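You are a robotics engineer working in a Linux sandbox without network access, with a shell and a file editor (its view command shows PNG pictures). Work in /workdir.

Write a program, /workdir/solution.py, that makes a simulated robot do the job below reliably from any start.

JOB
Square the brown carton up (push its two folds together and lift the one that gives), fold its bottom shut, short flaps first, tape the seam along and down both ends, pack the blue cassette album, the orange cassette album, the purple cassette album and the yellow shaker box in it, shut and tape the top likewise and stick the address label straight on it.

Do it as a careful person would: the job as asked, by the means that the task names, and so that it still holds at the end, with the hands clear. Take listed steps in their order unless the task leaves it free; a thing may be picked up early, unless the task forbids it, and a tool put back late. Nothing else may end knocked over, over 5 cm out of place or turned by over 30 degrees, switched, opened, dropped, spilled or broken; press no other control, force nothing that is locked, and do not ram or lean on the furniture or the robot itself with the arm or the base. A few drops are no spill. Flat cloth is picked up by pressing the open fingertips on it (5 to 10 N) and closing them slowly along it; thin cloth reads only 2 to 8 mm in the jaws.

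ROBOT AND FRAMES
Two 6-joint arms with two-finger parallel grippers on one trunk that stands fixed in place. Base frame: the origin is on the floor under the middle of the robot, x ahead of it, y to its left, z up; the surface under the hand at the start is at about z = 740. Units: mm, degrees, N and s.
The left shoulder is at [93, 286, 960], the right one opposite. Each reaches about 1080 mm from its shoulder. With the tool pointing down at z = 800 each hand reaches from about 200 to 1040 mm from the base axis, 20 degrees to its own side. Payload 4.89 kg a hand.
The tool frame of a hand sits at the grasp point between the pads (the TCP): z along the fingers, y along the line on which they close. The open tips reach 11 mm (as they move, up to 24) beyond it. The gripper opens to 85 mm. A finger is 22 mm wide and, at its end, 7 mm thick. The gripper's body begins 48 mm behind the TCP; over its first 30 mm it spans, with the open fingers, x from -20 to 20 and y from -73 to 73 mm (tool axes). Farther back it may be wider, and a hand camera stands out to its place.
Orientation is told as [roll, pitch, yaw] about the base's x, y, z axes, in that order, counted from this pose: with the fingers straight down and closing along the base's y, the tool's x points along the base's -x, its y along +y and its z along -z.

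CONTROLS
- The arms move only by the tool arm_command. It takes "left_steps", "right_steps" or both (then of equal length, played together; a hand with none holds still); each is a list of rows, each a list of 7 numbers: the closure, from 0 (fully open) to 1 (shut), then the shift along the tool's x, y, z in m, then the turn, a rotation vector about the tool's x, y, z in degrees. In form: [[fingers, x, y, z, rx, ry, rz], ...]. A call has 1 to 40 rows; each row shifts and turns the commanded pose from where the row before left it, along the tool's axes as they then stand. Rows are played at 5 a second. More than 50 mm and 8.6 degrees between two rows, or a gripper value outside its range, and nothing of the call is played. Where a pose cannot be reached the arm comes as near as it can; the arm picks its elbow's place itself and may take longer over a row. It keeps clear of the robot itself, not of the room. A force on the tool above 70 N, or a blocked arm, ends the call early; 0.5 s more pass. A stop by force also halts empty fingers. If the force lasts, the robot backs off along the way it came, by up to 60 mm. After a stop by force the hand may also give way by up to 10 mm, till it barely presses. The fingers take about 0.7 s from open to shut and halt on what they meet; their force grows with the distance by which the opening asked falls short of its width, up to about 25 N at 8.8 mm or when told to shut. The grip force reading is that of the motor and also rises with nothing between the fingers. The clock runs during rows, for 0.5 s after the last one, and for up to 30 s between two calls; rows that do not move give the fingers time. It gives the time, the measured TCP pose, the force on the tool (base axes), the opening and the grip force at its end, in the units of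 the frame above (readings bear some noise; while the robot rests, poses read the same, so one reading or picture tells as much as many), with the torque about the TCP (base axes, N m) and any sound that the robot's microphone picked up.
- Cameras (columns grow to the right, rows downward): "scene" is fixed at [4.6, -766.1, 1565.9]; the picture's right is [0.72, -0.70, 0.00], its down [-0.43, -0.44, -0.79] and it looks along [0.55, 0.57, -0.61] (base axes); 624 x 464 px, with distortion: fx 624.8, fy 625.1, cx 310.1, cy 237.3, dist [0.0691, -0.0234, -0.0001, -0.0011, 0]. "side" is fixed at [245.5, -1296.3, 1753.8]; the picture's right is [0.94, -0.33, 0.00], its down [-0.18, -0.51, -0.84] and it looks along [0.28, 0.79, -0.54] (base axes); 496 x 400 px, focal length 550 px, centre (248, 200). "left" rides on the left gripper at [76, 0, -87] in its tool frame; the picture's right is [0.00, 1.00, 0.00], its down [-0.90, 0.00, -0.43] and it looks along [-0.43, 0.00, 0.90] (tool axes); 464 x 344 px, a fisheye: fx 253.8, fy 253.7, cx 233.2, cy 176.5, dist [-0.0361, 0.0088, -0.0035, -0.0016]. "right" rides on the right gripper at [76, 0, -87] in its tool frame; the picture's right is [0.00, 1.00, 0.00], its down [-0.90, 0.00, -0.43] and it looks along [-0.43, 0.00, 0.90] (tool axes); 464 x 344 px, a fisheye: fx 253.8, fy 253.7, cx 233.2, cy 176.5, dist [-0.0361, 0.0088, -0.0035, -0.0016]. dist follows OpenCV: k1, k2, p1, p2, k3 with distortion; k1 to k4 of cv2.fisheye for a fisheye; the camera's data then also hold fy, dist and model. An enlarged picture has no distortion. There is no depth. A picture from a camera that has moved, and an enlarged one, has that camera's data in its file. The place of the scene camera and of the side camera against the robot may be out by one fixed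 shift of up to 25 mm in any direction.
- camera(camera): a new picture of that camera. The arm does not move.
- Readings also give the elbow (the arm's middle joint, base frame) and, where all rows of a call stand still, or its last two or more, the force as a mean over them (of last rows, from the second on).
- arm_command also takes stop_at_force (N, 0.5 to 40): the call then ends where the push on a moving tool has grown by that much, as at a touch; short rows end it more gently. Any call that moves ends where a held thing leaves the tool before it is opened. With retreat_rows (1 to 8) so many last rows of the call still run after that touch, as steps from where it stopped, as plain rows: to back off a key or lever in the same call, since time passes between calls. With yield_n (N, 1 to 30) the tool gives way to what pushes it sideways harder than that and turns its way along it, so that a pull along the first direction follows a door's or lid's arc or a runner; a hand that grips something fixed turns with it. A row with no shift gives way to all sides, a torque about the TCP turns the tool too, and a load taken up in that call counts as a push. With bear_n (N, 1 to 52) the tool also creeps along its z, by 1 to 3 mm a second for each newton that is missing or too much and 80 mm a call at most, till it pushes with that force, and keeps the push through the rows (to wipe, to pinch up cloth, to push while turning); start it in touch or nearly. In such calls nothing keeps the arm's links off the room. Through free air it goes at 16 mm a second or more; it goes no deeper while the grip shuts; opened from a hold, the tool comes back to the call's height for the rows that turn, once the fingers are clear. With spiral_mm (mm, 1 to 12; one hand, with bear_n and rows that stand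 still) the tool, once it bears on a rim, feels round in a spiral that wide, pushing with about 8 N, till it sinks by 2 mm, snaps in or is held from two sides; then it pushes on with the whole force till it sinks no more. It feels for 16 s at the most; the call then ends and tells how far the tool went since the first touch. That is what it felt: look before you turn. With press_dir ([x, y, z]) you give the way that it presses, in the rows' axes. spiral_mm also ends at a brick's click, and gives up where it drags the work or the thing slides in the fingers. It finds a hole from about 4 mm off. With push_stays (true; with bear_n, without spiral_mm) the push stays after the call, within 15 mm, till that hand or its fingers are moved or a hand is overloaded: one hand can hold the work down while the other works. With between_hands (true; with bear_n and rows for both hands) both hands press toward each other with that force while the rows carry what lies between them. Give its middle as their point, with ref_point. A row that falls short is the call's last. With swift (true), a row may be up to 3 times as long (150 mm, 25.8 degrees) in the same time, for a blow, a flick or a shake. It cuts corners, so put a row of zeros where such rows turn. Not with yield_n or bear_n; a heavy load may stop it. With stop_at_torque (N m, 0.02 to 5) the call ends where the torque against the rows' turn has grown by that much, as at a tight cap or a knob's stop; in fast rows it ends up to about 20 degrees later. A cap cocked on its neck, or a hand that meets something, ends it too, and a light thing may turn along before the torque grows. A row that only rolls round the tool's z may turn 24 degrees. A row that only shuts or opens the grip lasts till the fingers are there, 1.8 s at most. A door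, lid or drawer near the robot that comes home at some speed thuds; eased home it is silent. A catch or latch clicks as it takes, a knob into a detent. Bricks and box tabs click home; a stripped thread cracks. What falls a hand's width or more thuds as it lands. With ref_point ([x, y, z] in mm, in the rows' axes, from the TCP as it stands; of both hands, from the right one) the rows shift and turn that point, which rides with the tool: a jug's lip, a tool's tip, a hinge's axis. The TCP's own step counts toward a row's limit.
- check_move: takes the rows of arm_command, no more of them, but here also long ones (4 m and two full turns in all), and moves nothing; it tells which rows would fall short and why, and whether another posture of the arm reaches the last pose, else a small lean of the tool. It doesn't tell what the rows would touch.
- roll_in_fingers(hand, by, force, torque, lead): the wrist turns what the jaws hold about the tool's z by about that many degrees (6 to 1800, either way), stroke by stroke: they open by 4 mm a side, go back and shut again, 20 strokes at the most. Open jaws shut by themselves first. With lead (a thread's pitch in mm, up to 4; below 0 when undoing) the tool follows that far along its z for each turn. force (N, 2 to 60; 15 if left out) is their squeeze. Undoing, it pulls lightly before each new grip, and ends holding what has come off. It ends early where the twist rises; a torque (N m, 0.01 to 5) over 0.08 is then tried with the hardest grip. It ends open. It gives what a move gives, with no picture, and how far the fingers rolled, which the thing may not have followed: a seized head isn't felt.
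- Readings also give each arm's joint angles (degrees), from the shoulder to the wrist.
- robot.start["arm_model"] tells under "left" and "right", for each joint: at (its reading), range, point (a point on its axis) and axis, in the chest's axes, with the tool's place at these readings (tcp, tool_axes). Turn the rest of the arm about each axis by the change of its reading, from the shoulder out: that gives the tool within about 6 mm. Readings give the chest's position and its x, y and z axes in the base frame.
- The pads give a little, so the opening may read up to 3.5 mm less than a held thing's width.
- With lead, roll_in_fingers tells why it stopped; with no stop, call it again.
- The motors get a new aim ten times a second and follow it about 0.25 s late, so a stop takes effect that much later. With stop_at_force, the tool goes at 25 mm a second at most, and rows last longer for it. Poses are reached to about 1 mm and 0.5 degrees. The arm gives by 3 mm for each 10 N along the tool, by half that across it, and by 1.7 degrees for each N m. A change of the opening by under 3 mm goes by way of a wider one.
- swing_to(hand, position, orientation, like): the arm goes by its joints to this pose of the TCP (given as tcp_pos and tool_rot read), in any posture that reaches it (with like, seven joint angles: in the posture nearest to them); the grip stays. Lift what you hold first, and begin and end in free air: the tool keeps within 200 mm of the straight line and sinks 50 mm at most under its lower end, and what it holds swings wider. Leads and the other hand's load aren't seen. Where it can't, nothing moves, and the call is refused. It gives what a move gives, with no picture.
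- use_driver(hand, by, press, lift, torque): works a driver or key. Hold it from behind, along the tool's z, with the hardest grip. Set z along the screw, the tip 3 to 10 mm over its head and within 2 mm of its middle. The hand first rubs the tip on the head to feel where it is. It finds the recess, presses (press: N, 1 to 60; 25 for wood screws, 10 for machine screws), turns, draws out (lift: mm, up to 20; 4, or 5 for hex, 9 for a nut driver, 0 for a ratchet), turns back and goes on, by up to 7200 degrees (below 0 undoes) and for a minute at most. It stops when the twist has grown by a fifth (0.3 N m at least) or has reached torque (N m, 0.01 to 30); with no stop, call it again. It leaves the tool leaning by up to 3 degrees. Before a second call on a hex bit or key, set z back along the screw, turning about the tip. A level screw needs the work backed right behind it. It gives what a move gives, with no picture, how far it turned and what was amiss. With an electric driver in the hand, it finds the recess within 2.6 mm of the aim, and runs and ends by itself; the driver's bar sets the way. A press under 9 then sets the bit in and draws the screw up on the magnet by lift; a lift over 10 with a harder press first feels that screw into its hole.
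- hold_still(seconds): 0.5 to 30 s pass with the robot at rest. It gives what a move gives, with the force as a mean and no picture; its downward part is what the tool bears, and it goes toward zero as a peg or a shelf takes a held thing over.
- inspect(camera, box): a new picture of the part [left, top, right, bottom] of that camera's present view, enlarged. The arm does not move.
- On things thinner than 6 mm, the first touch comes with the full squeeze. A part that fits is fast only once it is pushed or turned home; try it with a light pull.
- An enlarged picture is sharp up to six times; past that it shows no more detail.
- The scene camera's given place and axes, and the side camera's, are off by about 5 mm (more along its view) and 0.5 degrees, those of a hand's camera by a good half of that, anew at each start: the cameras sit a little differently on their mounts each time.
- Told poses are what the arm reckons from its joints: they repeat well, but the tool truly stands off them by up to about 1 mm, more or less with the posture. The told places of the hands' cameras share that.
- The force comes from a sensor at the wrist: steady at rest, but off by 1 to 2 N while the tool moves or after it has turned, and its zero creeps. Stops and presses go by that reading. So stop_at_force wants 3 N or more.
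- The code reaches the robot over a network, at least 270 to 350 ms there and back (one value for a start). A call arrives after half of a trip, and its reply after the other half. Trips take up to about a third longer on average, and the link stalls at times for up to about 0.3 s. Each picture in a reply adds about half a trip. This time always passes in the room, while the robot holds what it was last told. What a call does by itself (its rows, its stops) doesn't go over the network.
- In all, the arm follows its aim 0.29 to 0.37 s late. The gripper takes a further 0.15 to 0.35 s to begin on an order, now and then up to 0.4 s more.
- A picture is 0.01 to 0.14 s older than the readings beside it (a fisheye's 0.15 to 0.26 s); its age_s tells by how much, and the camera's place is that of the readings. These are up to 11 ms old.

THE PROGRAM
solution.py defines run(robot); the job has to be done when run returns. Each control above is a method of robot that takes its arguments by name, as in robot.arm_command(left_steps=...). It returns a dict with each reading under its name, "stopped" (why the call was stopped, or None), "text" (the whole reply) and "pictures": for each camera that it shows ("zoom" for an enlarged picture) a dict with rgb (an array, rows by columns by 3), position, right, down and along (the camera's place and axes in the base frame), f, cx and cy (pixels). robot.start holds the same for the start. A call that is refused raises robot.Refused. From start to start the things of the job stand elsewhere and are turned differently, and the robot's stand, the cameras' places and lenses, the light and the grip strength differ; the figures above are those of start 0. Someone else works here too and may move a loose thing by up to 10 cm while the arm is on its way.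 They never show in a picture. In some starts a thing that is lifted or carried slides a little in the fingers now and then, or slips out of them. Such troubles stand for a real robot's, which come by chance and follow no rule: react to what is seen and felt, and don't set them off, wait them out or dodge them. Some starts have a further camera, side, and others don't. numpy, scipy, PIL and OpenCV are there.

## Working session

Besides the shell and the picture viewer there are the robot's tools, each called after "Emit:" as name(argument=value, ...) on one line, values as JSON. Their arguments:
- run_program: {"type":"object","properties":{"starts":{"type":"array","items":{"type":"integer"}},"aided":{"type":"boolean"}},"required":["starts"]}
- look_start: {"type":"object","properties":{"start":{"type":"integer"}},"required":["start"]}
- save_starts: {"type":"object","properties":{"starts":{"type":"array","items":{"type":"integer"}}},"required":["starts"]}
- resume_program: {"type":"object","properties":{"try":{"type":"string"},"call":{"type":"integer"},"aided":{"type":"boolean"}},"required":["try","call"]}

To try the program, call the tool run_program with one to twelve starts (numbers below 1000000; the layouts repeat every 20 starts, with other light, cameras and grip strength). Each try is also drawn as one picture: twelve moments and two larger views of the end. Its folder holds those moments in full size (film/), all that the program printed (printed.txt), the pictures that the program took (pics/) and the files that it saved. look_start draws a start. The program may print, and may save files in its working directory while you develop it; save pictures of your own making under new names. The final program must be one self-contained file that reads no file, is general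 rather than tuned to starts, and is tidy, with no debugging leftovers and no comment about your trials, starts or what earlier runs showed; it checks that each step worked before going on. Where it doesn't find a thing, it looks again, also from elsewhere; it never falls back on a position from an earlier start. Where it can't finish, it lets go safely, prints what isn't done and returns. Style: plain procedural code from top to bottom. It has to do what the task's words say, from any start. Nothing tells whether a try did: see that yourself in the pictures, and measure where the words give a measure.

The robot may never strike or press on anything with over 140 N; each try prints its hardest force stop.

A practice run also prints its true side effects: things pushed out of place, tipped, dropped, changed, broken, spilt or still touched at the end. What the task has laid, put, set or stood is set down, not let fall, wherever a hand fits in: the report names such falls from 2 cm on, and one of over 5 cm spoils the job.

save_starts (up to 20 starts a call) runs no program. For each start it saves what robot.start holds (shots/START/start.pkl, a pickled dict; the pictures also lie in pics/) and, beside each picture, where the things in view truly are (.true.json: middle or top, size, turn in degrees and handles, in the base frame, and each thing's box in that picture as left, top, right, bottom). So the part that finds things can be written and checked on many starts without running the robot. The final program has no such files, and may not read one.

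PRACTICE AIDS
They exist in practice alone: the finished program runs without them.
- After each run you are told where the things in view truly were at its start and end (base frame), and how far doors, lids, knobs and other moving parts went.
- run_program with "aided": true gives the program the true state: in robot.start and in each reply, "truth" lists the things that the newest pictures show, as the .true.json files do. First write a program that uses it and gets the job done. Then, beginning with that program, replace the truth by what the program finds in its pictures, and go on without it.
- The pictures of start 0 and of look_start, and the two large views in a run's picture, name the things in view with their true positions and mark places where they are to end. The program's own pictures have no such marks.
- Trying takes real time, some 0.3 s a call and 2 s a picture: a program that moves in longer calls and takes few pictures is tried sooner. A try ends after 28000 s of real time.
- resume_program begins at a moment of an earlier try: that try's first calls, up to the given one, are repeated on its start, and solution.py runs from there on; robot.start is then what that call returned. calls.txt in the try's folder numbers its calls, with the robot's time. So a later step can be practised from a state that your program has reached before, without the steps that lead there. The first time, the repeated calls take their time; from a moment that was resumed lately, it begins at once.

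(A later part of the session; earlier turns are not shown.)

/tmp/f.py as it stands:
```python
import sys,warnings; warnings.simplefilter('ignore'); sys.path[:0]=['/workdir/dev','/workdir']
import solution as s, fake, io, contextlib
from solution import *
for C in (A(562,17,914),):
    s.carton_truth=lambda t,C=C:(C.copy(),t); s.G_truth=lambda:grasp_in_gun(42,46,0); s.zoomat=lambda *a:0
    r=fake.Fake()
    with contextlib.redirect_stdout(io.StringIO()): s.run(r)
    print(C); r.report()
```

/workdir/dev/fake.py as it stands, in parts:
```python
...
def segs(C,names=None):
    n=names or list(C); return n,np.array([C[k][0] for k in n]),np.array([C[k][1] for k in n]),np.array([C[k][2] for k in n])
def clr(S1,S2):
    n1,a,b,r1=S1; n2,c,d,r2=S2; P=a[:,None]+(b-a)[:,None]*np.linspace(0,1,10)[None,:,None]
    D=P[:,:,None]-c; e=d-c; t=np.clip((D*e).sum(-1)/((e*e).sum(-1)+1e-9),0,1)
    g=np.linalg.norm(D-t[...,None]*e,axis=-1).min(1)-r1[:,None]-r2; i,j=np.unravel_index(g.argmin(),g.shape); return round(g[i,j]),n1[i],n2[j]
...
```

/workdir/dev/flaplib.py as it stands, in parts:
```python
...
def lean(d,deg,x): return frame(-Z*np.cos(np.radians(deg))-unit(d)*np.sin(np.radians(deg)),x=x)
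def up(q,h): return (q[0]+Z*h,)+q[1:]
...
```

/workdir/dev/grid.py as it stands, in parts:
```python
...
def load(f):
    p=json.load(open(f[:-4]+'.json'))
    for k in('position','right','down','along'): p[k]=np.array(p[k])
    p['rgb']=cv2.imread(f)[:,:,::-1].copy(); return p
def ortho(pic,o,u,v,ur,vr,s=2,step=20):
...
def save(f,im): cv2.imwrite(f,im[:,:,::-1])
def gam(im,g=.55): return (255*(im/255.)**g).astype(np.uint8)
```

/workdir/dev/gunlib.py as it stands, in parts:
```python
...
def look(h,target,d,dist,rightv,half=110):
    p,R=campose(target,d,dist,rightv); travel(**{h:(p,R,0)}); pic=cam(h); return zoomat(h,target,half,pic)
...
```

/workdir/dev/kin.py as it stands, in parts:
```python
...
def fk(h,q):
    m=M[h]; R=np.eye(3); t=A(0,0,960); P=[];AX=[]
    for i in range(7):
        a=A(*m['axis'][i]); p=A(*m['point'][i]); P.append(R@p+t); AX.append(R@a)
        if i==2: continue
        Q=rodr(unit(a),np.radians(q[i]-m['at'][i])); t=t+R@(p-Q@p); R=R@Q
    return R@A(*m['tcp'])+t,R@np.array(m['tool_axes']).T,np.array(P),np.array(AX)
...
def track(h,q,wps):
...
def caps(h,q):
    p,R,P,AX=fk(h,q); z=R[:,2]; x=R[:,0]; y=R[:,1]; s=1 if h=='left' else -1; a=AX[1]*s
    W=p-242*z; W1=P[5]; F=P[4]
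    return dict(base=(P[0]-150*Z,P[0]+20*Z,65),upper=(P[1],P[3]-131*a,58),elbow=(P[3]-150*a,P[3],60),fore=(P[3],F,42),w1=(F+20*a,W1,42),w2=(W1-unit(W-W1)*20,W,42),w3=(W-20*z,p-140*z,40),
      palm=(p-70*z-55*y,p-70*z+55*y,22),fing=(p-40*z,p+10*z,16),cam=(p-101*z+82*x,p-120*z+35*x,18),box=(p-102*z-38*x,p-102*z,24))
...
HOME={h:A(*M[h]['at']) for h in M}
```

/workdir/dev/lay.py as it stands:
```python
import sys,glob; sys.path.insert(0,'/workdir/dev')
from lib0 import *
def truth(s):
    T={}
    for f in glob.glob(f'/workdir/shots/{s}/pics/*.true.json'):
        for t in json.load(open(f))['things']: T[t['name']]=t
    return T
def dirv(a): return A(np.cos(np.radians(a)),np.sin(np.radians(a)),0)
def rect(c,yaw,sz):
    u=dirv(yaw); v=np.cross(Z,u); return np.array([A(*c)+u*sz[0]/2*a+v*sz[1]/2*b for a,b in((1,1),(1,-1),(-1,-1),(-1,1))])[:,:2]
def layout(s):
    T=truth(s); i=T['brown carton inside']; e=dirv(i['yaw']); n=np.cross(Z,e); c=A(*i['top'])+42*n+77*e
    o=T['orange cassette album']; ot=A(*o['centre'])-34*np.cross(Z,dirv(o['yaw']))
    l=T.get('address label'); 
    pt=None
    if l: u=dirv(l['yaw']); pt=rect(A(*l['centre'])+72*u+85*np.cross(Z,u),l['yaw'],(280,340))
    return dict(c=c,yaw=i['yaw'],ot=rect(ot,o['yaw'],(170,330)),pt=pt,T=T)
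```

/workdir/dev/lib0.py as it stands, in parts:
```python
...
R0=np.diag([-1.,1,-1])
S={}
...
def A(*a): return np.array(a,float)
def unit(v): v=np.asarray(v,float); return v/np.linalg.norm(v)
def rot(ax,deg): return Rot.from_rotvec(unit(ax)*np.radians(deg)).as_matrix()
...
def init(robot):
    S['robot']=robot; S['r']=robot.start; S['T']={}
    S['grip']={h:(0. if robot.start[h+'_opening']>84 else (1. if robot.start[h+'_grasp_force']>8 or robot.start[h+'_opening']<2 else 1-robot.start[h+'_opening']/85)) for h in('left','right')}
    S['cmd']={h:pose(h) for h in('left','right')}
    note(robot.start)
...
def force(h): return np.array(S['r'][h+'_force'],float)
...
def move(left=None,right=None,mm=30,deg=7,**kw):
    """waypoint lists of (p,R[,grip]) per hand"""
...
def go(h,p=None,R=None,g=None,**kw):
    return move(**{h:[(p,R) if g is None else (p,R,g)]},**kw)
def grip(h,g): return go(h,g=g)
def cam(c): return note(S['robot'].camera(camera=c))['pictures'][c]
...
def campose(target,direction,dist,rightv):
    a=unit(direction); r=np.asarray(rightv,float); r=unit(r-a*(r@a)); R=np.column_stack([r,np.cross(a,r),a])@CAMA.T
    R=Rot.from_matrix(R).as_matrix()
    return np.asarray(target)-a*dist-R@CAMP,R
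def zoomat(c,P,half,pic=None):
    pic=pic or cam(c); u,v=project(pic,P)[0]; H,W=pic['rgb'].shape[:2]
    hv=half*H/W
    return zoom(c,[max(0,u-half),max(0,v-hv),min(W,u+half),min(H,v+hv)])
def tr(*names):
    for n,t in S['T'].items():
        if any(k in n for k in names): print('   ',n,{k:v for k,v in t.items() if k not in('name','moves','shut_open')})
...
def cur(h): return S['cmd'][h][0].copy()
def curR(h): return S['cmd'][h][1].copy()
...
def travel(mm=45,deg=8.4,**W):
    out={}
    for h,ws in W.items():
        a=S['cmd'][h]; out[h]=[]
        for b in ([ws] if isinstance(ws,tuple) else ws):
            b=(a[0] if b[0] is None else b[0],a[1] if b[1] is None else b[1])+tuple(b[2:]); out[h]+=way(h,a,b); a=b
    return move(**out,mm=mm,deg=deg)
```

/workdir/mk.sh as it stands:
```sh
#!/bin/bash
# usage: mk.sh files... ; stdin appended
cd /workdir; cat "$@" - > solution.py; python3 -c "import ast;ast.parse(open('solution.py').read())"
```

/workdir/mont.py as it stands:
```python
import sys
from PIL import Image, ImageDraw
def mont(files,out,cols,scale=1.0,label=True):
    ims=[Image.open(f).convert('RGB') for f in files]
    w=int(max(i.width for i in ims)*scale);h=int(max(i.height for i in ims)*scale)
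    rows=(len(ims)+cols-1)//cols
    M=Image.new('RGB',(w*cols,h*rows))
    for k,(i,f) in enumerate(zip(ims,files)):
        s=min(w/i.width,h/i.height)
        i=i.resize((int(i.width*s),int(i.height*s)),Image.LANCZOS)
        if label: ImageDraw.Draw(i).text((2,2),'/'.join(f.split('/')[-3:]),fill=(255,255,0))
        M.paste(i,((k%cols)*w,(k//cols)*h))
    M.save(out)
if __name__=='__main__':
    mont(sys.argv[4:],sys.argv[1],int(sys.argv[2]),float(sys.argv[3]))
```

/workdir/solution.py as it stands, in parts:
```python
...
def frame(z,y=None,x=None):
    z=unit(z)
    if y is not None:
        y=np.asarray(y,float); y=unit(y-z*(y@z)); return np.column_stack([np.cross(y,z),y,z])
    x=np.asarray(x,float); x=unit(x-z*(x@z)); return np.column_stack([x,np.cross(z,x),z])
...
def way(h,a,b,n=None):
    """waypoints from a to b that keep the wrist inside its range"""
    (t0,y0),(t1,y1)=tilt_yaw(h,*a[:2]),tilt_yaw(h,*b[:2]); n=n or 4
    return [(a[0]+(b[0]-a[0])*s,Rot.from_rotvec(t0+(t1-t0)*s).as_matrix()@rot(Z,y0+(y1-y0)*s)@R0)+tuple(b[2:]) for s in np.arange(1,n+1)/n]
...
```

```bash
cd /workdir
python3 - <<'E'
import sys; sys.path.insert(0,'dev')
from lay import *
print(truth(9)['address label'],truth(9)['label feeder'])
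for s in range(20):
    L=layout(s); T=L['T']; l=T.get('address label'); g=T.get('red tape gun'); lf=[t for n,t in T.items() if 'leaf' in n or 'sheet' in n or 'instr' in n]
    print(s,'c',L['c'][:2].round(),L['yaw'],'lab',l and (l['centre'][:2],l['yaw']),'gun',g and (g['handles'][0][:2],g['yaw']),'or',T['orange cassette album']['centre'][:2],'leaf',[(t['centre'][:2],t['yaw']) for t in lf])
E
python3 mont.py /tmp/m.png 2 1.3 start0/pics/000_side.png runs/034_start9/pics/*_left.png
```

```text
{'name': 'address label', 'centre': [469.0, -247.0, 819.0], 'size': [76.0, 114.0, 0.0], 'yaw': -95.0, 'tilt': 0, 'foot_top_z': [818.0, 820.0]} {'name': 'label feeder', 'centre': [495.0, -249.0, 781.0], 'size': [120.0, 118.0, 75.0], 'yaw': -95.0, 'tilt': 0, 'foot_top_z': [744.0, 819.0], 'box': [-41, 128, -34, 152]}
0 c [688. -41.] -109.0 lab ([624.0, -338.0], -90.0) gun None or [776.0, 283.0] leaf []
1 c [481. -78.] -105.0 lab ([420.0, -386.0], -93.0) gun None or [571.0, 269.0] leaf [([814.0, -132.0], -96.0)]
2 c [617.  76.] -95.0 lab ([558.0, -251.0], -87.0) gun None or [675.0, 425.0] leaf []
3 c [675.  49.] -92.0 lab ([616.0, -229.0], -89.0) gun None or [736.0, 457.0] leaf []
4 c [623.  -8.] -94.0 lab ([560.0, -272.0], -92.0) gun None or [712.0, 336.0] leaf []
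5 c [612.  53.] -100.0 lab ([552.0, -242.0], -89.0) gun None or [599.0, 492.0] leaf []
6 c [630. -51.] -82.0 lab ([572.0, -324.0], -88.0) gun None or [608.0, 289.0] leaf []
7 c [700. 147.] -75.0 lab ([637.0, -171.0], -89.0) gun None or [909.0, 465.0] leaf []
8 c [474.  95.] -86.0 lab ([407.0, -173.0], -90.0) gun None or [491.0, 462.0] leaf [([810.0, 68.0], -85.0)]
9 c [564.  77.] -88.0 lab ([469.0, -247.0], -95.0) gun None or [745.0, 420.0] leaf []
10 c [634. 112.] -89.0 lab ([576.0, -169.0], -90.0) gun None or [603.0, 483.0] leaf []
11 c [519.  51.] -90.0 lab ([475.0, -221.0], -88.0) gun None or [567.0, 477.0] leaf []
12 c [602. -58.] -99.0 lab ([507.0, -328.0], -92.0) gun None or [674.0, 310.0] leaf []
13 c [515.  83.] -90.0 lab ([432.0, -219.0], -93.0) gun None or [548.0, 412.0] leaf []
14 c [691. -62.] -89.0 lab ([614.0, -344.0], -90.0) gun None or [675.0, 334.0] leaf []
15 c [590.  56.] -105.0 lab ([508.0, -260.0], -92.0) gun None or [655.0, 364.0] leaf []
16 c [604.  77.] -77.0 lab ([505.0, -219.0], -88.0) gun None or [592.0, 482.0] leaf []
17 c [519. 101.] -90.0 lab ([474.0, -188.0], -90.0) gun None or [534.0, 402.0] leaf []
18 c [680.  26.] -84.0 lab ([603.0, -275.0], -88.0) gun None or [758.0, 336.0] leaf []
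19 c [492. 116.] -71.0 lab ([415.0, -183.0], -90.0) gun None or [503.0, 479.0] leaf []
```

View /tmp/m.png

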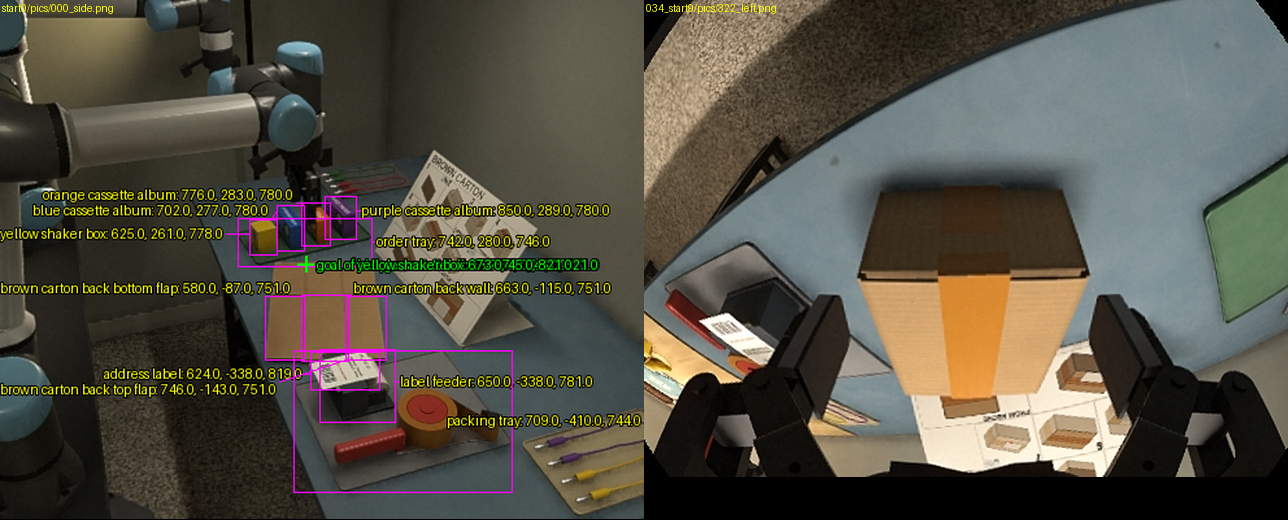

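```bash
cd /workdir && ./mk.sh dev/lib0.py dev/gunlib.py dev/flaplib.py <<'E'
def lab(tag):
    pic=cam('right'); zoomat('right',cur('left')+curR('left')[:,2]*60,110,pic); l=S['T'].get('address label',{})
    print(tag,np.round(cur('left')),'F',force('left'),S['r']['left_opening'],l.get('centre'),l.get('yaw'),l.get('tilt'),l.get('foot_top_z'))
def run(robot):
    init(robot)
    L=A(469,-247,819); a=dirv(-5); b=np.cross(Z,a); P=L-a*42+b*20
    R=lean(dirv(130),86,dirv(40)); z=R[:,2]
    travel(right=campose(L-a*20+Z*10,-Z*.35+Y,260,X)+(0,))
    travel(left=[(P-z*110+Z*130,R,.72),(P-z*90,R)],mm=30); lab('pre')
    go('left',P-z*24,mm=12); lab('at')
    grip('left',1); lab('shut')
    for dz in(5,15,40):
        go('left',P-z*24+Z*dz,mm=3); lab(dz)
    go('left',P-z*24+Z*80-a*30,mm=8); lab('up')
E
python3 /tmp/f.py
```

```text
[562.  17. 914.]
  FLAG run 255 left hits table -40 w1
  FLAG run 256 left hits table -42 w1
  FLAG run 257 left hits table -42 fore
  FLAG run 259 left hits table -42 w1
  FLAG run 260 left hits table 1 w1
  time 23 calls 8
```

```bash
cd /workdir && ./mk.sh dev/lib0.py dev/gunlib.py dev/flaplib.py <<'E'
def lab(tag):
    pic=cam('left'); zoomat('left',cur('right')+curR('right')[:,2]*30,100,pic); l=S['T'].get('address label',{})
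    print(tag,np.round(cur('right')),'F',force('right'),S['r']['right_opening'],l.get('centre'),l.get('yaw'),l.get('tilt'),l.get('foot_top_z'))
def run(robot):
    init(robot)
    if robot.start['clock']>500 and robot.start['clock']<530:
        print(robot.start['text'][-300:]); look('right',A(520,-370,760),-Z,380,Y,170); tr('gun','label'); return
    L=A(469,-247,819); a=dirv(-5); b=np.cross(Z,a); P=L-a*44-b*18
    R=lean(-b,80,-a); z=R[:,2]
    travel(right=(A(440,-450,1050),R0,.72))
    travel(left=campose(L-a*30-b*20+Z*10,-Z*.9+X*.7-Y*.7,260,-X-Y)+(0,))
    travel(right=[(P-z*70+Z*130,R,.72),(P-z*62+Z*20,R)],mm=30); go('right',P-z*55,mm=6); lab('pre'); print(S['r']['right_joint angles'])
    go('right',P-z*24,mm=6); lab('at')
    grip('right',1); lab('shut')
    for dz in(5,15,40):
        go('right',P-z*24+Z*dz,mm=3); lab(dz)
    go('right',P-z*24+Z*80-a*30,mm=8); lab('up')
E
python3 /tmp/f.py
```

```text
[562.  17. 914.]
  FLAG run 257 left joint 7 -2 [ 345. -172.  906.]
  time 27 calls 10
```

```bash
cd /workdir && sed -i 's/-Z\*.9+X\*.7-Y\*.7,260,-X-Y)/-Z*.6+X*.8-Y*.6,240,X+Y)/' solution.py && python3 /tmp/f.py; sed -i 's/-Z\*.6+X\*.8-Y\*.6,240,X+Y)/-Z*.6+X*.7-Y*.7,240,X+Y)/' solution.py && python3 /tmp/f.py; python3 - <<'E'
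from solution import *
L=A(469,-247,819); p,R=campose(L-X*30-Y*20+Z*10,-Z*.6+X*.7-Y*.7,240,X+Y); print(p,R*100)
E
```

```text
[562.  17. 914.]
  time 24 calls 10
[562.  17. 914.]
  time 24 calls 10
[ 372.5 -200.5  922.3] [[-59.1  70.7  38.8]
 [ 59.1  70.7 -38.8]
 [-54.9  -0.  -83.6]]
```

```bash
cd /workdir && sed -i 's/-Y\*.7,240,X+Y)/-Y*.7,300,X+Y)/;s/\*30,100,pic/*30,80,pic/' solution.py && python3 /tmp/f.py
```

```text
[562.  17. 914.]
  time 24 calls 10
```

Emit:
resume_program(try="034_start9", call=265, aided=true)

```text
start 9: the program ran to its end; ended at 673 s after 24 calls; force stops 1, the hardest at 70 N; side effects: to label is still touched; picture: runs/035_start9/film.png
truly, at the start (base frame, mm): brown carton middle [561.0, 154.0, 742.0], turned -88.0 degrees; blue cassette album middle [673.0, 403.0, 780.0], turned -78.0 degrees; brown carton inside top [519.0, 152.0, 821.0], turned -88.0 degrees; orange cassette album middle [745.0, 420.0, 780.0], turned -76.0 degrees; purple cassette album middle [817.0, 438.0, 780.0], turned -74.0 degrees; yellow shaker box middle [600.0, 375.0, 778.0], turned -72.0 degrees; address label middle [469.0, -247.0, 819.0], turned -95.0 degrees; brown carton back wall middle [568.0, -1.0, 751.0], turned to 178.0 degrees (shut 90.0, open 0.0); brown carton right wall middle [569.0, -39.0, 744.0], turned to 2.0 degrees (shut 90.0, open 0.0); brown carton back bottom flap middle [480.0, -5.0, 751.0], turned to 0.0 degrees (shut 90.0, open 0.0); brown carton right bottom flap middle [486.0, -42.0, 744.0], turned to -0.0 degrees (shut 90.0, open 0.0); brown carton back top flap middle [655.0, 3.0, 751.0], turned to 0.0 degrees (shut 90.0, open 0.0); brown carton right top flap middle [653.0,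 -35.0, 744.0], turned to -0.0 degrees (shut 90.0, open 0.0); order tray middle [712.0, 412.0, 746.0], turned -76.0 degrees; label feeder middle [495.0, -249.0, 781.0], turned -95.0 degrees; red patch plug middle [788.0, 579.0, 751.0], turned -90.0 degrees
truly, at the end (base frame, mm): brown carton middle [518.0, -45.0, 790.0], turned 154.0 degrees; address label middle [413.0, -216.0, 872.0], turned -59.0 degrees; label feeder middle [418.0, -258.0, 784.0], turned -123.0 degrees; packing tray middle [543.0, -327.0, 744.0], turned -95.0 degrees; red tape gun middle [536.0, -394.0, 775.0], turned -27.0 degrees; brown carton front top flap middle [536.0, -10.0, 838.0], turned to 90.0 degrees (shut 90.0, open 0.0); brown carton right top flap middle [484.0, 60.0, 834.0], turned to 89.9 degrees (shut 90.0, open 0.0); brown carton right wall middle [448.0, 78.0, 790.0], turned to 89.6 degrees (shut 90.0, open 0.0); brown carton front bottom flap middle [536.0, -10.0, 742.0], turned to 90.0 degrees (shut 90.0, open 0.0); brown carton back top flap middle [570.0, 62.0, 838.0], turned to 90.2 degrees (shut 90.0, open 0.0); brown carton left top flap middle [622.0, -8.0, 834.0], turned to 89.9 degrees (shut 90.0, open 0.0); brown carton left wall middle [658.0, -25.0, 790.0], turned to 89.6 degrees (shut 90.0, open 0.0); brown carton back wall middle [588.0, 98.0, 790.0], turned to 90.4 degrees (shut 90.0, open 0.0)
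truly, parts that move: brown carton back wall turns from 90 (shut) to 0 (open) degrees: 178 at the start, 90.4 to 178 on the way, 90.4 at the end; brown carton right wall turns from 90 (shut) to 0 (open) degrees: 2 at the start, 2 to 89.6 on the way, 89.6 at the end; brown carton back bottom flap turns from 90 (shut) to 0 (open) degrees: 0 at the start, 0 to 0 on the way, 0 at the end; brown carton right bottom flap turns from 90 (shut) to 0 (open) degrees: -0 at the start, -0 to 89.7 on the way, 89.7 at the end; brown carton back top flap turns from 90 (shut) to 0 (open) degrees: 0 at the start, 0 to 90.2 on the way, 90.2 at the end; brown carton right top flap turns from 90 (shut) to 0 (open) degrees: -0 at the start, -0 to 89.9 on the way, 89.9 at the end; brown carton front top flap turns from 90 (shut) to 0 (open) degrees: 90 at the start, 90 to 90.1 on the way, 90 at the end; brown carton front bottom flap turns from 90 (shut) to 0 (open) degrees: 90 at the start, 90 to 90 on the way, 90 at the end
pre [ 419. -315.  829.] F [-2.9  1.  16.3] 23.9 [469.0, -247.0, 819.0] -95.0 0 [818.0, 820.0]
[-42.9, 24.5, 0.0, 136.4, 89.9, 39.4, -75.1]
at [ 422. -285.  823.] F [-2.9 -8.  26.9] 25.2 [469.0, -246.0, 819.0] -95.0 0 [818.0, 820.0]
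  !! stops so far: 1, the hardest at 70 N / stopped in row 1 (right hand): the force on the tool passed its limit at 70 N (the readings are from after the stop); the commanded pose is now the measured one
shut [ 422. -286.  829.] F [-3.6  0.6  7.8] 9.5 [469.0, -240.0, 824.0] -95.0 5 [819.0, 828.0]
  !! stops so far: 1, the hardest at 70 N
5 [ 422. -285.  828.] F [-0.6  3.7 27.2] 5.6 [469.0, -238.0, 824.0] -96.0 6 [820.0, 829.0]
  !! stops so far: 1, the hardest at 70 N
15 [ 422. -285.  838.] F [ 2.   5.  -8.2] 4.0 [468.0, -236.0, 828.0] -95.0 10 [820.0, 835.0]
  !! stops so far: 1, the hardest at 70 N
40 [ 422. -285.  863.] F [  0.2   1.7 -14.8] 5.9 [467.0, -238.0, 842.0] -93.0 17 [824.0, 861.0]
  !! stops so far: 1, the hardest at 70 N
up [ 392. -282.  903.] F [-4.6 -1.5  0.4] 0.4 [413.0, -215.0, 873.0] -60.0 28 [846.0, 900.0]
```

Emit:
resume_program(try="033_start9", call=211, aided=true)

```text
start 9: the program ran to its end; ended at 525 s after 3 calls; force stops 0; side effects: to carton back top is still touched; to carton front top is still touched; picture: runs/036_start9/film.png
truly, at the start (base frame, mm): brown carton middle [561.0, 154.0, 742.0], turned -88.0 degrees; blue cassette album middle [673.0, 403.0, 780.0], turned -78.0 degrees; brown carton inside top [519.0, 152.0, 821.0], turned -88.0 degrees; orange cassette album middle [745.0, 420.0, 780.0], turned -76.0 degrees; purple cassette album middle [817.0, 438.0, 780.0], turned -74.0 degrees; yellow shaker box middle [600.0, 375.0, 778.0], turned -72.0 degrees; address label middle [469.0, -247.0, 819.0], turned -95.0 degrees; brown carton back wall middle [568.0, -1.0, 751.0], turned to 178.0 degrees (shut 90.0, open 0.0); brown carton right wall middle [569.0, -39.0, 744.0],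 turned to 2.0 degrees (shut 90.0, open 0.0); brown carton back bottom flap middle [480.0, -5.0, 751.0], turned to 0.0 degrees (shut 90.0, open 0.0); brown carton right bottom flap middle [486.0, -42.0, 744.0], turned to -0.0 degrees (shut 90.0, open 0.0); brown carton back top flap middle [655.0, 3.0, 751.0], turned to 0.0 degrees (shut 90.0, open 0.0); brown carton right top flap middle [653.0, -35.0, 744.0], turned to -0.0 degrees (shut 90.0, open 0.0); order tray middle [712.0, 412.0, 746.0], turned -76.0 degrees; label feeder middle [495.0, -249.0, 781.0], turned -95.0 degrees; red patch plug middle [788.0, 579.0, 751.0], turned -90.0 degrees
truly, at the end (base frame, mm): brown carton middle [516.0, -49.0, 790.0], turned 154.0 degrees; yellow shaker box middle [574.0, 10.0, 786.0], turned -116.0 degrees; address label middle [469.0, -247.0, 819.0], turned -95.0 degrees; brown carton right top flap middle [482.0, 57.0, 835.0], turned to 89.4 degrees (shut 90.0, open 0.0); brown carton right wall middle [446.0, 74.0, 790.0], turned to 89.6 degrees (shut 90.0, open 0.0); brown carton back top flap middle [568.0, 58.0, 842.0], turned to 83.9 degrees (shut 90.0, open 0.0); brown carton front top flap middle [533.0, -14.0, 842.0], turned to 84.3 degrees (shut 90.0, open 0.0); brown carton back wall middle [586.0, 93.0, 790.0], turned to 90.4 degrees (shut 90.0, open 0.0); brown carton front bottom flap middle [534.0, -14.0, 742.0], turned to 90.0 degrees (shut 90.0, open 0.0); brown carton left top flap middle [620.0, -13.0, 835.0], turned to 89.4 degrees (shut 90.0, open 0.0); brown carton left wall middle [656.0, -30.0, 790.0], turned to 89.6 degrees (shut 90.0, open 0.0); red tape gun middle [479.0, -494.0, 774.0], turned 37.0 degrees; label feeder middle [495.0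, -249.0, 781.0], turned -95.0 degrees; packing tray middle [547.0, -326.0, 744.0], turned -95.0 degrees; carton leaflet middle [869.0, 3.0, 873.0], turned -90.0 degrees; purple patch plug middle [788.0, -478.0, 751.0], turned -90.0 degrees
truly, parts that move: brown carton back wall turns from 90 (shut) to 0 (open) degrees: 178 at the start, 90.4 to 178 on the way, 90.4 at the end; brown carton right wall turns from 90 (shut) to 0 (open) degrees: 2 at the start, 2 to 89.6 on the way, 89.6 at the end; brown carton back bottom flap turns from 90 (shut) to 0 (open) degrees: 0 at the start, 0 to 0 on the way, 0 at the end; brown carton right bottom flap turns from 90 (shut) to 0 (open) degrees: -0 at the start, -0 to -0 on the way, -0 at the end; brown carton back top flap turns from 90 (shut) to 0 (open) degrees: 0 at the start, 0 to 88.7 on the way, 83.9 at the end; brown carton right top flap turns from 90 (shut) to 0 (open) degrees: -0 at the start, -0 to 89.7 on the way, 89.4 at the end; brown carton front top flap turns from 90 (shut) to 0 (open) degrees: 90 at the start, 84.3 to 90 on the way, 84.3 at the end; brown carton front bottom flap turns from 90 (shut) to 0 (open) degrees: 90 at the start, 90 to 90 on the way, 90 at the end
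4.8, 1363.0]
right joints allow a turn about the tool's z of: [0.0, -340.0]
chest position: [-0.3, -0.0, 960.1]
chest axes: [[1.0, -0.0002, 0.0002], [0.0002, 1.0, 0.0002], [-0.0002, -0.0002, 1.0]]
stopped in row 8 (right hand): the held thing left the tool; the commanded pose is now the measured one
    address label {'centre': [469.0, -247.0, 819.0], 'size': [76.0, 114.0, 0.0], 'yaw': -95.0, 'tilt': 0, 'foot_top_z': [818.0, 820.0]}
    red tape gun {'centre': [479.0, -494.0, 774.0], 'size': [307.0, 125.0, 58.0], 'yaw': 37.0, 'tilt': 6, 'foot_top_z': [730.0, 817.0], 'handles': [[415.0, -564.0, 766.0]]}
    label feeder {'centre': [495.0, -249.0, 781.0], 'size': [120.0, 118.0, 75.0], 'yaw': -95.0, 'tilt': 0, 'foot_top_z': [744.0, 819.0]}
```

```bash
cd /workdir; python3 mont.py /tmp/m.png 4 0.85 $(ls runs/035_start9/pics/*_zoom.png | tail -7) runs/036_start9/pics/*_zoom.png
```

```text
(no output)
```

View /tmp/m.png

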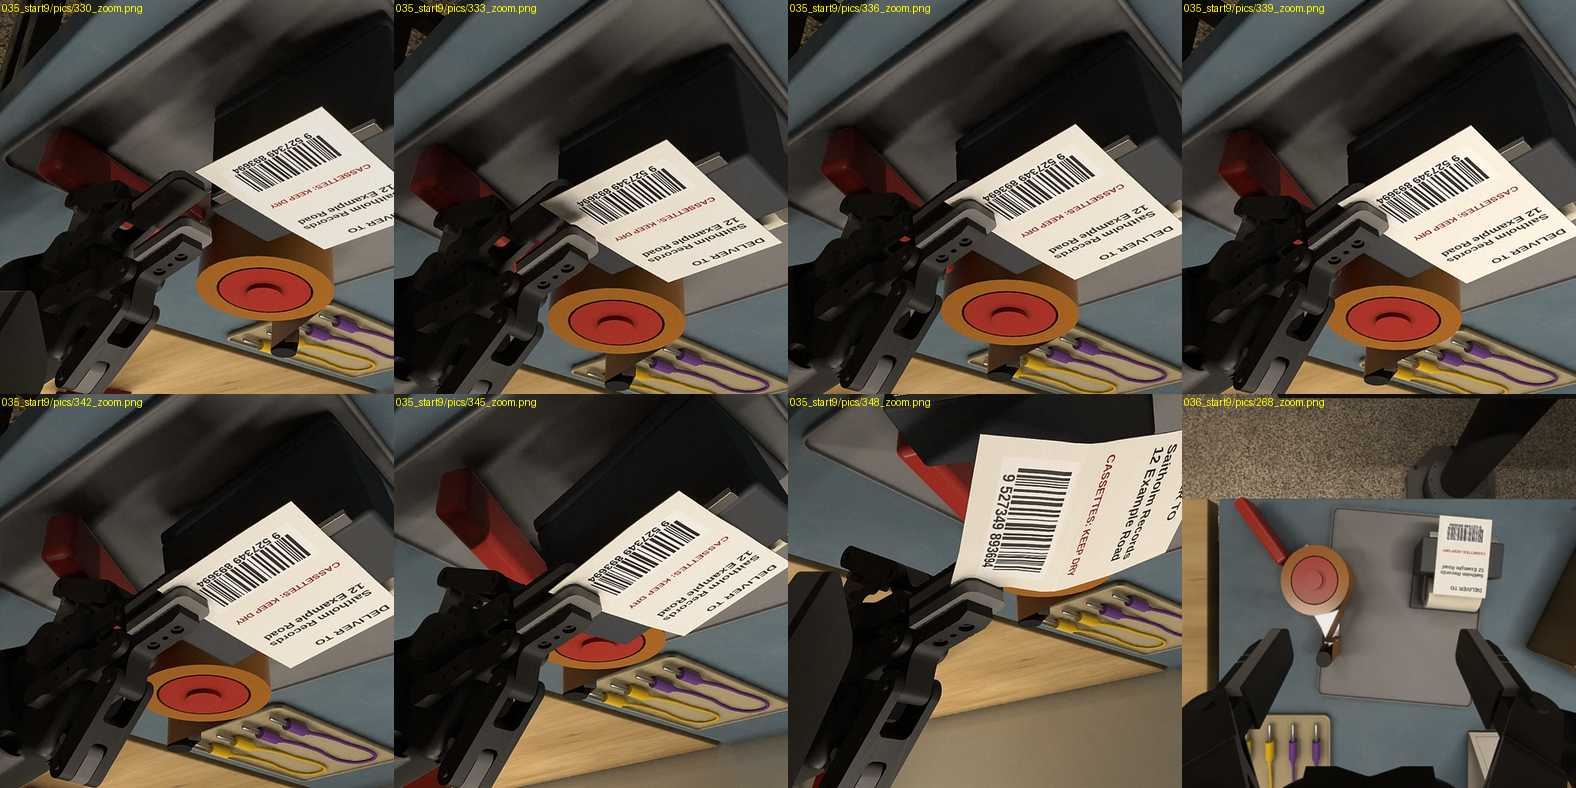

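```bash
cd /workdir && python3 - <<'E'
import sys; sys.path.insert(0,'dev')
from grid import *
from lay import dirv
a=dirv(-5); b=np.cross(Z,a); L=A(469,-247,819)
top=load('runs/034_start9/pics/319_zoom.png'); sd=load('runs/034_start9/pics/316_zoom.png')
i1=ortho(top,L,a,b,(-70,90),(-70,70),s=4,step=10); i2=gam(ortho(sd,L-b*38,a,Z,(-70,90),(-90,50),s=4,step=10),.6)
save('/tmp/m.png',np.hstack([i1,i2]))
def ray(p,u,v): return p['position'],unit(p['along']+p['right']*(u-p['cx'])/p['f']+p['down']*(v-p['cy'])/p['f'])
def tri(q1,q2):
    (o1,d1),(o2,d2)=ray(top,*q1),ray(sd,*q2); s=np.linalg.lstsq(np.column_stack([d1,-d2]),o2-o1,rcond=None)[0]; P=o1+d1*s[0]-L; return A(P@a,P@b,P[2]),round(np.linalg.norm(o1+d1*s[0]-o2-d2*s[1]),1)
print('label near right',tri((648-496,553-464),(116,737-464)),'far right',tri((626-496,817-464),(422,757-464)))
print('lip',tri((617-496,606-464),(174,764-464)),'body',tri((593-496,626-464),(196,793-464)),tri((584-496,738-464),(340,799-464)))
E
```

```text
label near right (array([-59.6, -41.3,   2.1]), np.float64(1.4)) far right (array([ 59.2, -41. ,   2.4]), np.float64(2.4))
lip (array([-34.8, -53.2,   1.7]), np.float64(0.8)) body (array([-25.3, -64. ,  -0.9]), np.float64(0.6)) (array([ 25.7, -63.3,   0.7]), np.float64(1.2))
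```

View /tmp/m.png

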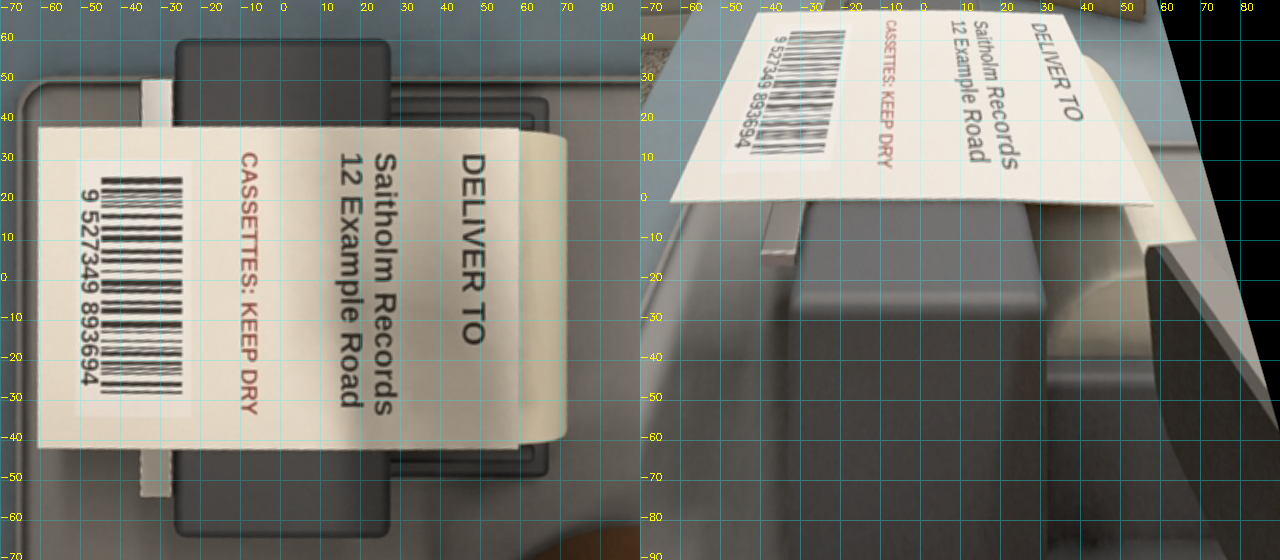

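```bash
cd /workdir
./mk.sh dev/lib0.py dev/gunlib.py dev/flaplib.py <<'E'
def lab(tag):
    pic=cam('left'); zoomat('left',cur('right')+curR('right')[:,2]*45+X*15,90,pic); l=S['T'].get('address label',{}); f=S['T']['label feeder']
    print(tag,np.round(cur('right')),'F',force('right'),S['r']['right_opening'],l.get('centre'),l.get('yaw'),l.get('tilt'),l.get('foot_top_z'),f['centre'],f['tilt'])
def run(robot):
    init(robot)
    L=A(469,-247,819); a=dirv(-5); b=np.cross(Z,a); H=L-a*19
    R=lean(-a,50,-b); z=R[:,2]; n=np.cross(z,b)
    def P(ang,o): return (H+rot(b,ang)@(-a*38)+z*(14-24.3)+n*o/2,R,1-o/85)
    travel(right=(A(440,-350,1050),R0,.72))
    travel(left=campose(L-a*30+Z*10,-Z*.3-Y,270,X)+(0,))
    q=P(0,20); travel(right=[up(q,130),(q[0]-a*30+Z*40,R),(q[0]-a*25,R)],mm=20); lab('pre'); print(S['r']['right_joint angles'])
    for ang in(0,10,25,40):
        move(right=P(ang,20),mm=3); lab(ang)
        if abs(force('right')[2])>7: return
    move(right=[P(40,o) for o in(16,12,8,4,0,0,0)]); lab('shut'); p=cur('right')
    for d in(5,15,40,80):
        go('right',p-z*d,mm=3); lab(d)
        if np.linalg.norm(force('right'))>9: return
E
python3 /tmp/f.py;  python3 - <<'E'
from solution import *
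L=A(469,-247,819); p,R=campose(L-X*30+Z*10,-Z*.3-Y,270,X); print(p,R*100)
E
```

```text
[ 439.  -103.9  904.4] [[  0.  100.    0. ]
 [ 67.2   0.  -74.1]
 [-74.1   0.  -67.2]]Traceback (most recent call last):
  File "/tmp/f.py", line 7, in <module>
    with contextlib.redirect_stdout(io.StringIO()): s.run(r)
                                                    ~~~~~^^^
  File "/workdir/solution.py", line 257, in run
    q=P(0,20); travel(right=[up(q,130),(q[0]-a*30+Z*40,R),(q[0]-a*25,R)],mm=20); lab('pre'); print(S['r']['right_joint angles'])
                                                                                 ~~~^^^^^^^
  File "/workdir/solution.py", line 248, in lab
    pic=cam('left'); zoomat('left',cur('right')+curR('right')[:,2]*45+X*15,90,pic); l=S['T'].get('address label',{}); f=S['T']['label feeder']
                                                                                                                        ~~~~~~^^^^^^^^^^^^^^^^
KeyError: 'label feeder'
```

```bash
cd /workdir && sed -i "s/f=S\['T'\]\['label feeder'\]/f=S['T'].get('label feeder',{'centre':0,'tilt':0})/" solution.py; python3 /tmp/f.py
```

```text
[562.  17. 914.]
  FLAG run 257 right self 15 ('upper', 'w2')
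  FLAG run 259 right self 18 ('upper', 'w3')
  FLAG run 263 right self -4 ('upper', 'w2')
  FLAG run 263 right joint 4 0 [ 359. -237.  896.]
  time 32 calls 12
```

Emit:
resume_program(try="034_start9", call=265, aided=true)

```text
start 9: the program crashed; ended at 650 s after 3 calls; force stops 0; side effects: none; picture: runs/037_start9/film.png
truly, at the start (base frame, mm): brown carton middle [561.0, 154.0, 742.0], turned -88.0 degrees; blue cassette album middle [673.0, 403.0, 780.0], turned -78.0 degrees; brown carton inside top [519.0, 152.0, 821.0], turned -88.0 degrees; orange cassette album middle [745.0, 420.0, 780.0], turned -76.0 degrees; purple cassette album middle [817.0, 438.0, 780.0], turned -74.0 degrees; yellow shaker box middle [600.0, 375.0, 778.0], turned -72.0 degrees; address label middle [469.0, -247.0, 819.0], turned -95.0 degrees; brown carton back wall middle [568.0, -1.0, 751.0], turned to 178.0 degrees (shut 90.0, open 0.0); brown carton right wall middle [569.0, -39.0, 744.0], turned to 2.0 degrees (shut 90.0, open 0.0); brown carton back bottom flap middle [480.0, -5.0, 751.0], turned to 0.0 degrees (shut 90.0, open 0.0); brown carton right bottom flap middle [486.0, -42.0, 744.0], turned to -0.0 degrees (shut 90.0, open 0.0); brown carton back top flap middle [655.0, 3.0, 751.0], turned to 0.0 degrees (shut 90.0, open 0.0); brown carton right top flap middle [653.0, -35.0, 744.0], turned to -0.0 degrees (shut 90.0, open 0.0); order tray middle [712.0, 412.0, 746.0], turned -76.0 degrees; label feeder middle [495.0, -249.0, 781.0], turned -95.0 degrees; red patch plug middle [788.0, 579.0, 751.0], turned -90.0 degrees
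truly, at the end (base frame, mm): brown carton middle [518.0, -45.0, 790.0], turned 154.0 degrees; address label middle [469.0, -247.0, 819.0], turned -95.0 degrees; brown carton front top flap middle [536.0, -10.0, 838.0], turned to 90.0 degrees (shut 90.0, open 0.0); label feeder middle [495.0, -249.0, 781.0], turned -95.0 degrees; brown carton right top flap middle [484.0, 60.0, 834.0], turned to 89.9 degrees (shut 90.0, open 0.0); brown carton right wall middle [448.0, 78.0, 790.0], turned to 89.6 degrees (shut 90.0, open 0.0); brown carton left top flap middle [622.0, -8.0, 834.0], turned to 89.9 degrees (shut 90.0, open 0.0); brown carton back top flap middle [570.0, 62.0, 838.0], turned to 90.2 degrees (shut 90.0, open 0.0); brown carton right bottom flap middle [484.0, 60.0, 745.0], turned to 89.7 degrees (shut 90.0, open 0.0); packing tray middle [547.0, -326.0, 744.0], turned -95.0 degrees; brown carton left wall middle [658.0, -25.0, 790.0], turned to 89.6 degrees (shut 90.0, open 0.0); red tape gun middle [532.0, -392.0, 773.0], turned -5.0 degrees; brown carton back wall middle [588.0, 98.0, 790.0], turned to 90.4 degrees (shut 90.0, open 0.0); carton leaflet middle [869.0, 3.0, 873.0], turned -90.0 degrees
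truly, parts that move: brown carton back wall turns from 90 (shut) to 0 (open) degrees: 178 at the start, 90.4 to 178 on the way, 90.4 at the end; brown carton right wall turns from 90 (shut) to 0 (open) degrees: 2 at the start, 2 to 89.6 on the way, 89.6 at the end; brown carton back bottom flap turns from 90 (shut) to 0 (open) degrees: 0 at the start, 0 to 0 on the way, 0 at the end; brown carton right bottom flap turns from 90 (shut) to 0 (open) degrees: -0 at the start, -0 to 89.7 on the way, 89.7 at the end; brown carton back top flap turns from 90 (shut) to 0 (open) degrees: 0 at the start, 0 to 90.2 on the way, 90.2 at the end; brown carton right top flap turns from 90 (shut) to 0 (open) degrees: -0 at the start, -0 to 89.9 on the way, 89.9 at the end; brown carton front top flap turns from 90 (shut) to 0 (open) degrees: 90 at the start, 90 to 90 on the way, 90 at the end; brown carton front bottom flap turns from 90 (shut) to 0 (open) degrees: 90 at the start, 90 to 90 on the way, 90 at the end
  !! right hand out of reach, approached as far as the arm can: row 16 (row 16: the arm would meet the robot's body; short by 10.0 mm and 0.0 degrees)
Traceback (most recent call last):
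  File "solution.py", line 257, in run
    q=P(0,20); travel(right=[up(q,130),(q[0]-a*30+Z*40,R),(q[0]-a*25,R)],mm=20); lab('pre'); print(S['r']['right_joint angles'])
               ~~~~~~^^^^^^^^^^^^^^^^^^^^^^^^^^^^^^^^^^^^^^^^^^^^^^^^^^^^^^^^^^
  File "solution.py", line 132, in travel
    return move(**out,mm=mm,deg=deg)
  File "solution.py", line 64, in move
    if any(np.linalg.norm(pose(h)[0]-S['cmd'][h][0])>25 for h in W) and not r['stopped'] and not kw: raise RuntimeError('fell short %s'%[(h,pose(h)[0],S['cmd'][h][0]) for h in W])
                                                                                                     ^^^^^^^^^^^^^^^^^^^^^^^^^^^^^^^^^^^^^^^^^^^^^^^^^^^^^^^^^^^^^^^^^^^^^^^^^^^^^^
RuntimeError: fell short [('right', array([ 399.7, -241.4,  928.5]), array([ 385.9, -239.7,  833.3]))]
```

```bash
cd /workdir && python3 mont.py /tmp/m.png 5 0.68 $(ls runs/037_start9/pics/*_zoom.png | tail -n +2)
```

```text
Traceback (most recent call last):
  File "/workdir/mont.py", line 15, in <module>
    mont(sys.argv[4:],sys.argv[1],int(sys.argv[2]),float(sys.argv[3]))
    ~~~~^^^^^^^^^^^^^^^^^^^^^^^^^^^^^^^^^^^^^^^^^^^^^^^^^^^^^^^^^^^^^^
  File "/workdir/mont.py", line 5, in mont
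    w=int(max(i.width for i in ims)*scale);h=int(max(i.height for i in ims)*scale)
          ~~~^^^^^^^^^^^^^^^^^^^^^^
ValueError: max() iterable argument is empty
```

View /tmp/m.png

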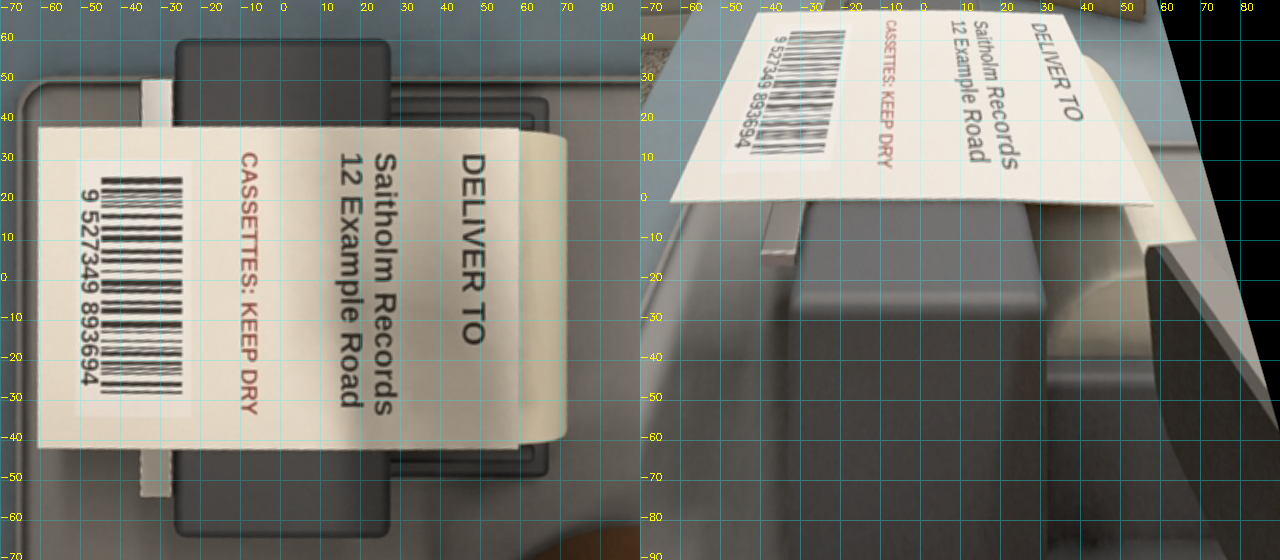

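```bash
cd /workdir && cat > /tmp/ls.py <<'E'
import sys,warnings; warnings.simplefilter('ignore'); sys.path[:0]=['/workdir/dev','/workdir']
from solution import *
import kin, fake, lay
from fake import clr,segs
Ls=[lay.truth(s)['address label'] for s in (0,1,7,8,9,12,13,14)]
def test(h,poses):
    q=kin.HOME[h]; a=kin.fk(h,q)[:2]; worst=99
    wps=way(h,a,(poses[0][0]+Z*130,poses[0][1]))+poses
    for k,(q,ok) in enumerate(kin.track(h,q,wps)):
        if not ok or q[3]<15: return 'X'
        C=kin.caps(h,q)
        s=min(clr(segs(C,['base','upper']),segs(C,['w1','w2','w3','palm','cam']))[0],clr(segs(C,['fore']),segs(C,['w3','palm','cam','fing']))[0])-22
        tk=clr(segs(C),segs({'t':(A(0,0,700),A(0,0,1700),60)}))[0]-22
        tb=min(min(C[n][0][2],C[n][1][2])-C[n][2] for n in('w1','w2','fore','cam'))-760
        worst=min(worst,s,tk,tb)
    return int(worst)
for h,gs in(('left',(0,-30,-50,-70,-90)),('right',(0,40,70,90))):
  for phi in (20,40,60):
    for g in gs:
      for side in(1,-1):
        out=[]
        for l in Ls:
            a=dirv(l['yaw']+90); b=np.cross(Z,a); Q=rot(b,phi); z=Q@rot(Z,g)@a; R=frame(z,y=Q@Z*side); P=A(*l['centre'])-a*19-Q@a*30-z*20
            out.append(test(h,[(P,R),(P+Z*40-a*20,R)]))
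        if sum(o!='X' and o>0 for o in out)>=5: print(h,phi,g,side,out)
E
python3 /tmp/ls.py
```

```text
left 40 -50 1 [35, -42, 33, 18, 30, 17, 21, 35]
left 40 -50 -1 [35, -41, 33, 18, 30, 17, 21, 35]
left 60 -30 1 [40, -41, 56, 24, 21, -1, 17, 34]
left 60 -30 -1 [40, -41, 55, 24, 21, -1, 17, 34]
left 60 -50 1 [50, -18, 44, 34, 41, 33, 39, 50]
left 60 -50 -1 [50, -18, 44, 34, 41, 33, 39, 50]
left 60 -70 1 [10, 7, 15, 10, 12, 9, 11, 10]
left 60 -70 -1 [10, 8, 16, 10, 12, 9, 11, 10]
right 20 70 1 [44, 6, 43, -18, 34, 45, 4, 44]
right 20 70 -1 ['X', 39, 39, 'X', 'X', 39, 4, 39]
right 20 90 1 [27, 27, 27, 27, 27, 27, 27, 27]
right 20 90 -1 [23, 23, 'X', 23, 23, 23, 23, 23]
right 40 70 1 [44, 18, 43, -8, 41, 45, 16, 44]
right 40 90 1 [36, 36, 36, 36, 36, 36, 36, 36]
right 60 0 1 [57, 'X', 57, 44, 47, 35, 33, 57]
right 60 0 -1 [57, 'X', 57, 44, 47, 35, 33, 57]
right 60 40 1 [47, 6, 48, 'X', -20, 41, 'X', 47]
right 60 70 1 [45, 47, 43, 18, 44, 46, 40, 45]
right 60 90 1 [42, 42, 42, 42, 42, 42, 42, 42]
```

```bash
cd /workdir && ./mk.sh dev/lib0.py dev/gunlib.py dev/flaplib.py <<'E'
def lab(tag):
    pic=cam('left'); zoomat('left',cur('right')+curR('right')[:,2]*45+X*25,80,pic); l=S['T'].get('address label',{}); f=S['T'].get('label feeder',{'centre':0,'tilt':0})
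    print(tag,np.round(cur('right')),'F',force('right'),S['r']['right_opening'],l.get('centre'),l.get('yaw'),l.get('tilt'),l.get('foot_top_z'),f['centre'],f['tilt'])
def run(robot):
    init(robot)
    L=A(469,-247,819); a=dirv(-5); b=np.cross(Z,a); H=L-a*19; Q=rot(b,50); n=Q@Z; d=Q@a
    z=Q@rot(Z,70)@a; R=frame(z,y=n)
    def P(ang,o): return (H+rot(b,ang)@(-a*38)+d*12-b*14-z*24+n*o/2,R,1-o/85)
    travel(right=(A(440,-400,1050),R0,.72))
    travel(left=campose(L-a*30+Z*10,-Z*.3-Y,270,X)+(0,))
    q=P(0,36); travel(right=[(q[0]-a*25+Z*130,R,q[2]),(q[0]-a*25+Z*40,R)],mm=20); go('right',q[0]-a*20,mm=8); lab('pre'); print(S['r']['right_joint angles']); f0=force('right')
    for ang in(0,10,30,50):
        move(right=P(ang,36),mm=3); lab(ang)
        if np.linalg.norm(force('right')-f0)>7: return
    move(right=[P(50,o) for o in(32,28,24,20,16,12,8,4,0,0,0)]); lab('shut'); p=cur('right')
    for k in(5,15,40,80):
        go('right',p-d*k,mm=3); lab(k)
        if np.linalg.norm(force('right')-f0)>9: return
E
python3 /tmp/f.py
```

```text
[562.  17. 914.]
  time 34 calls 13
```

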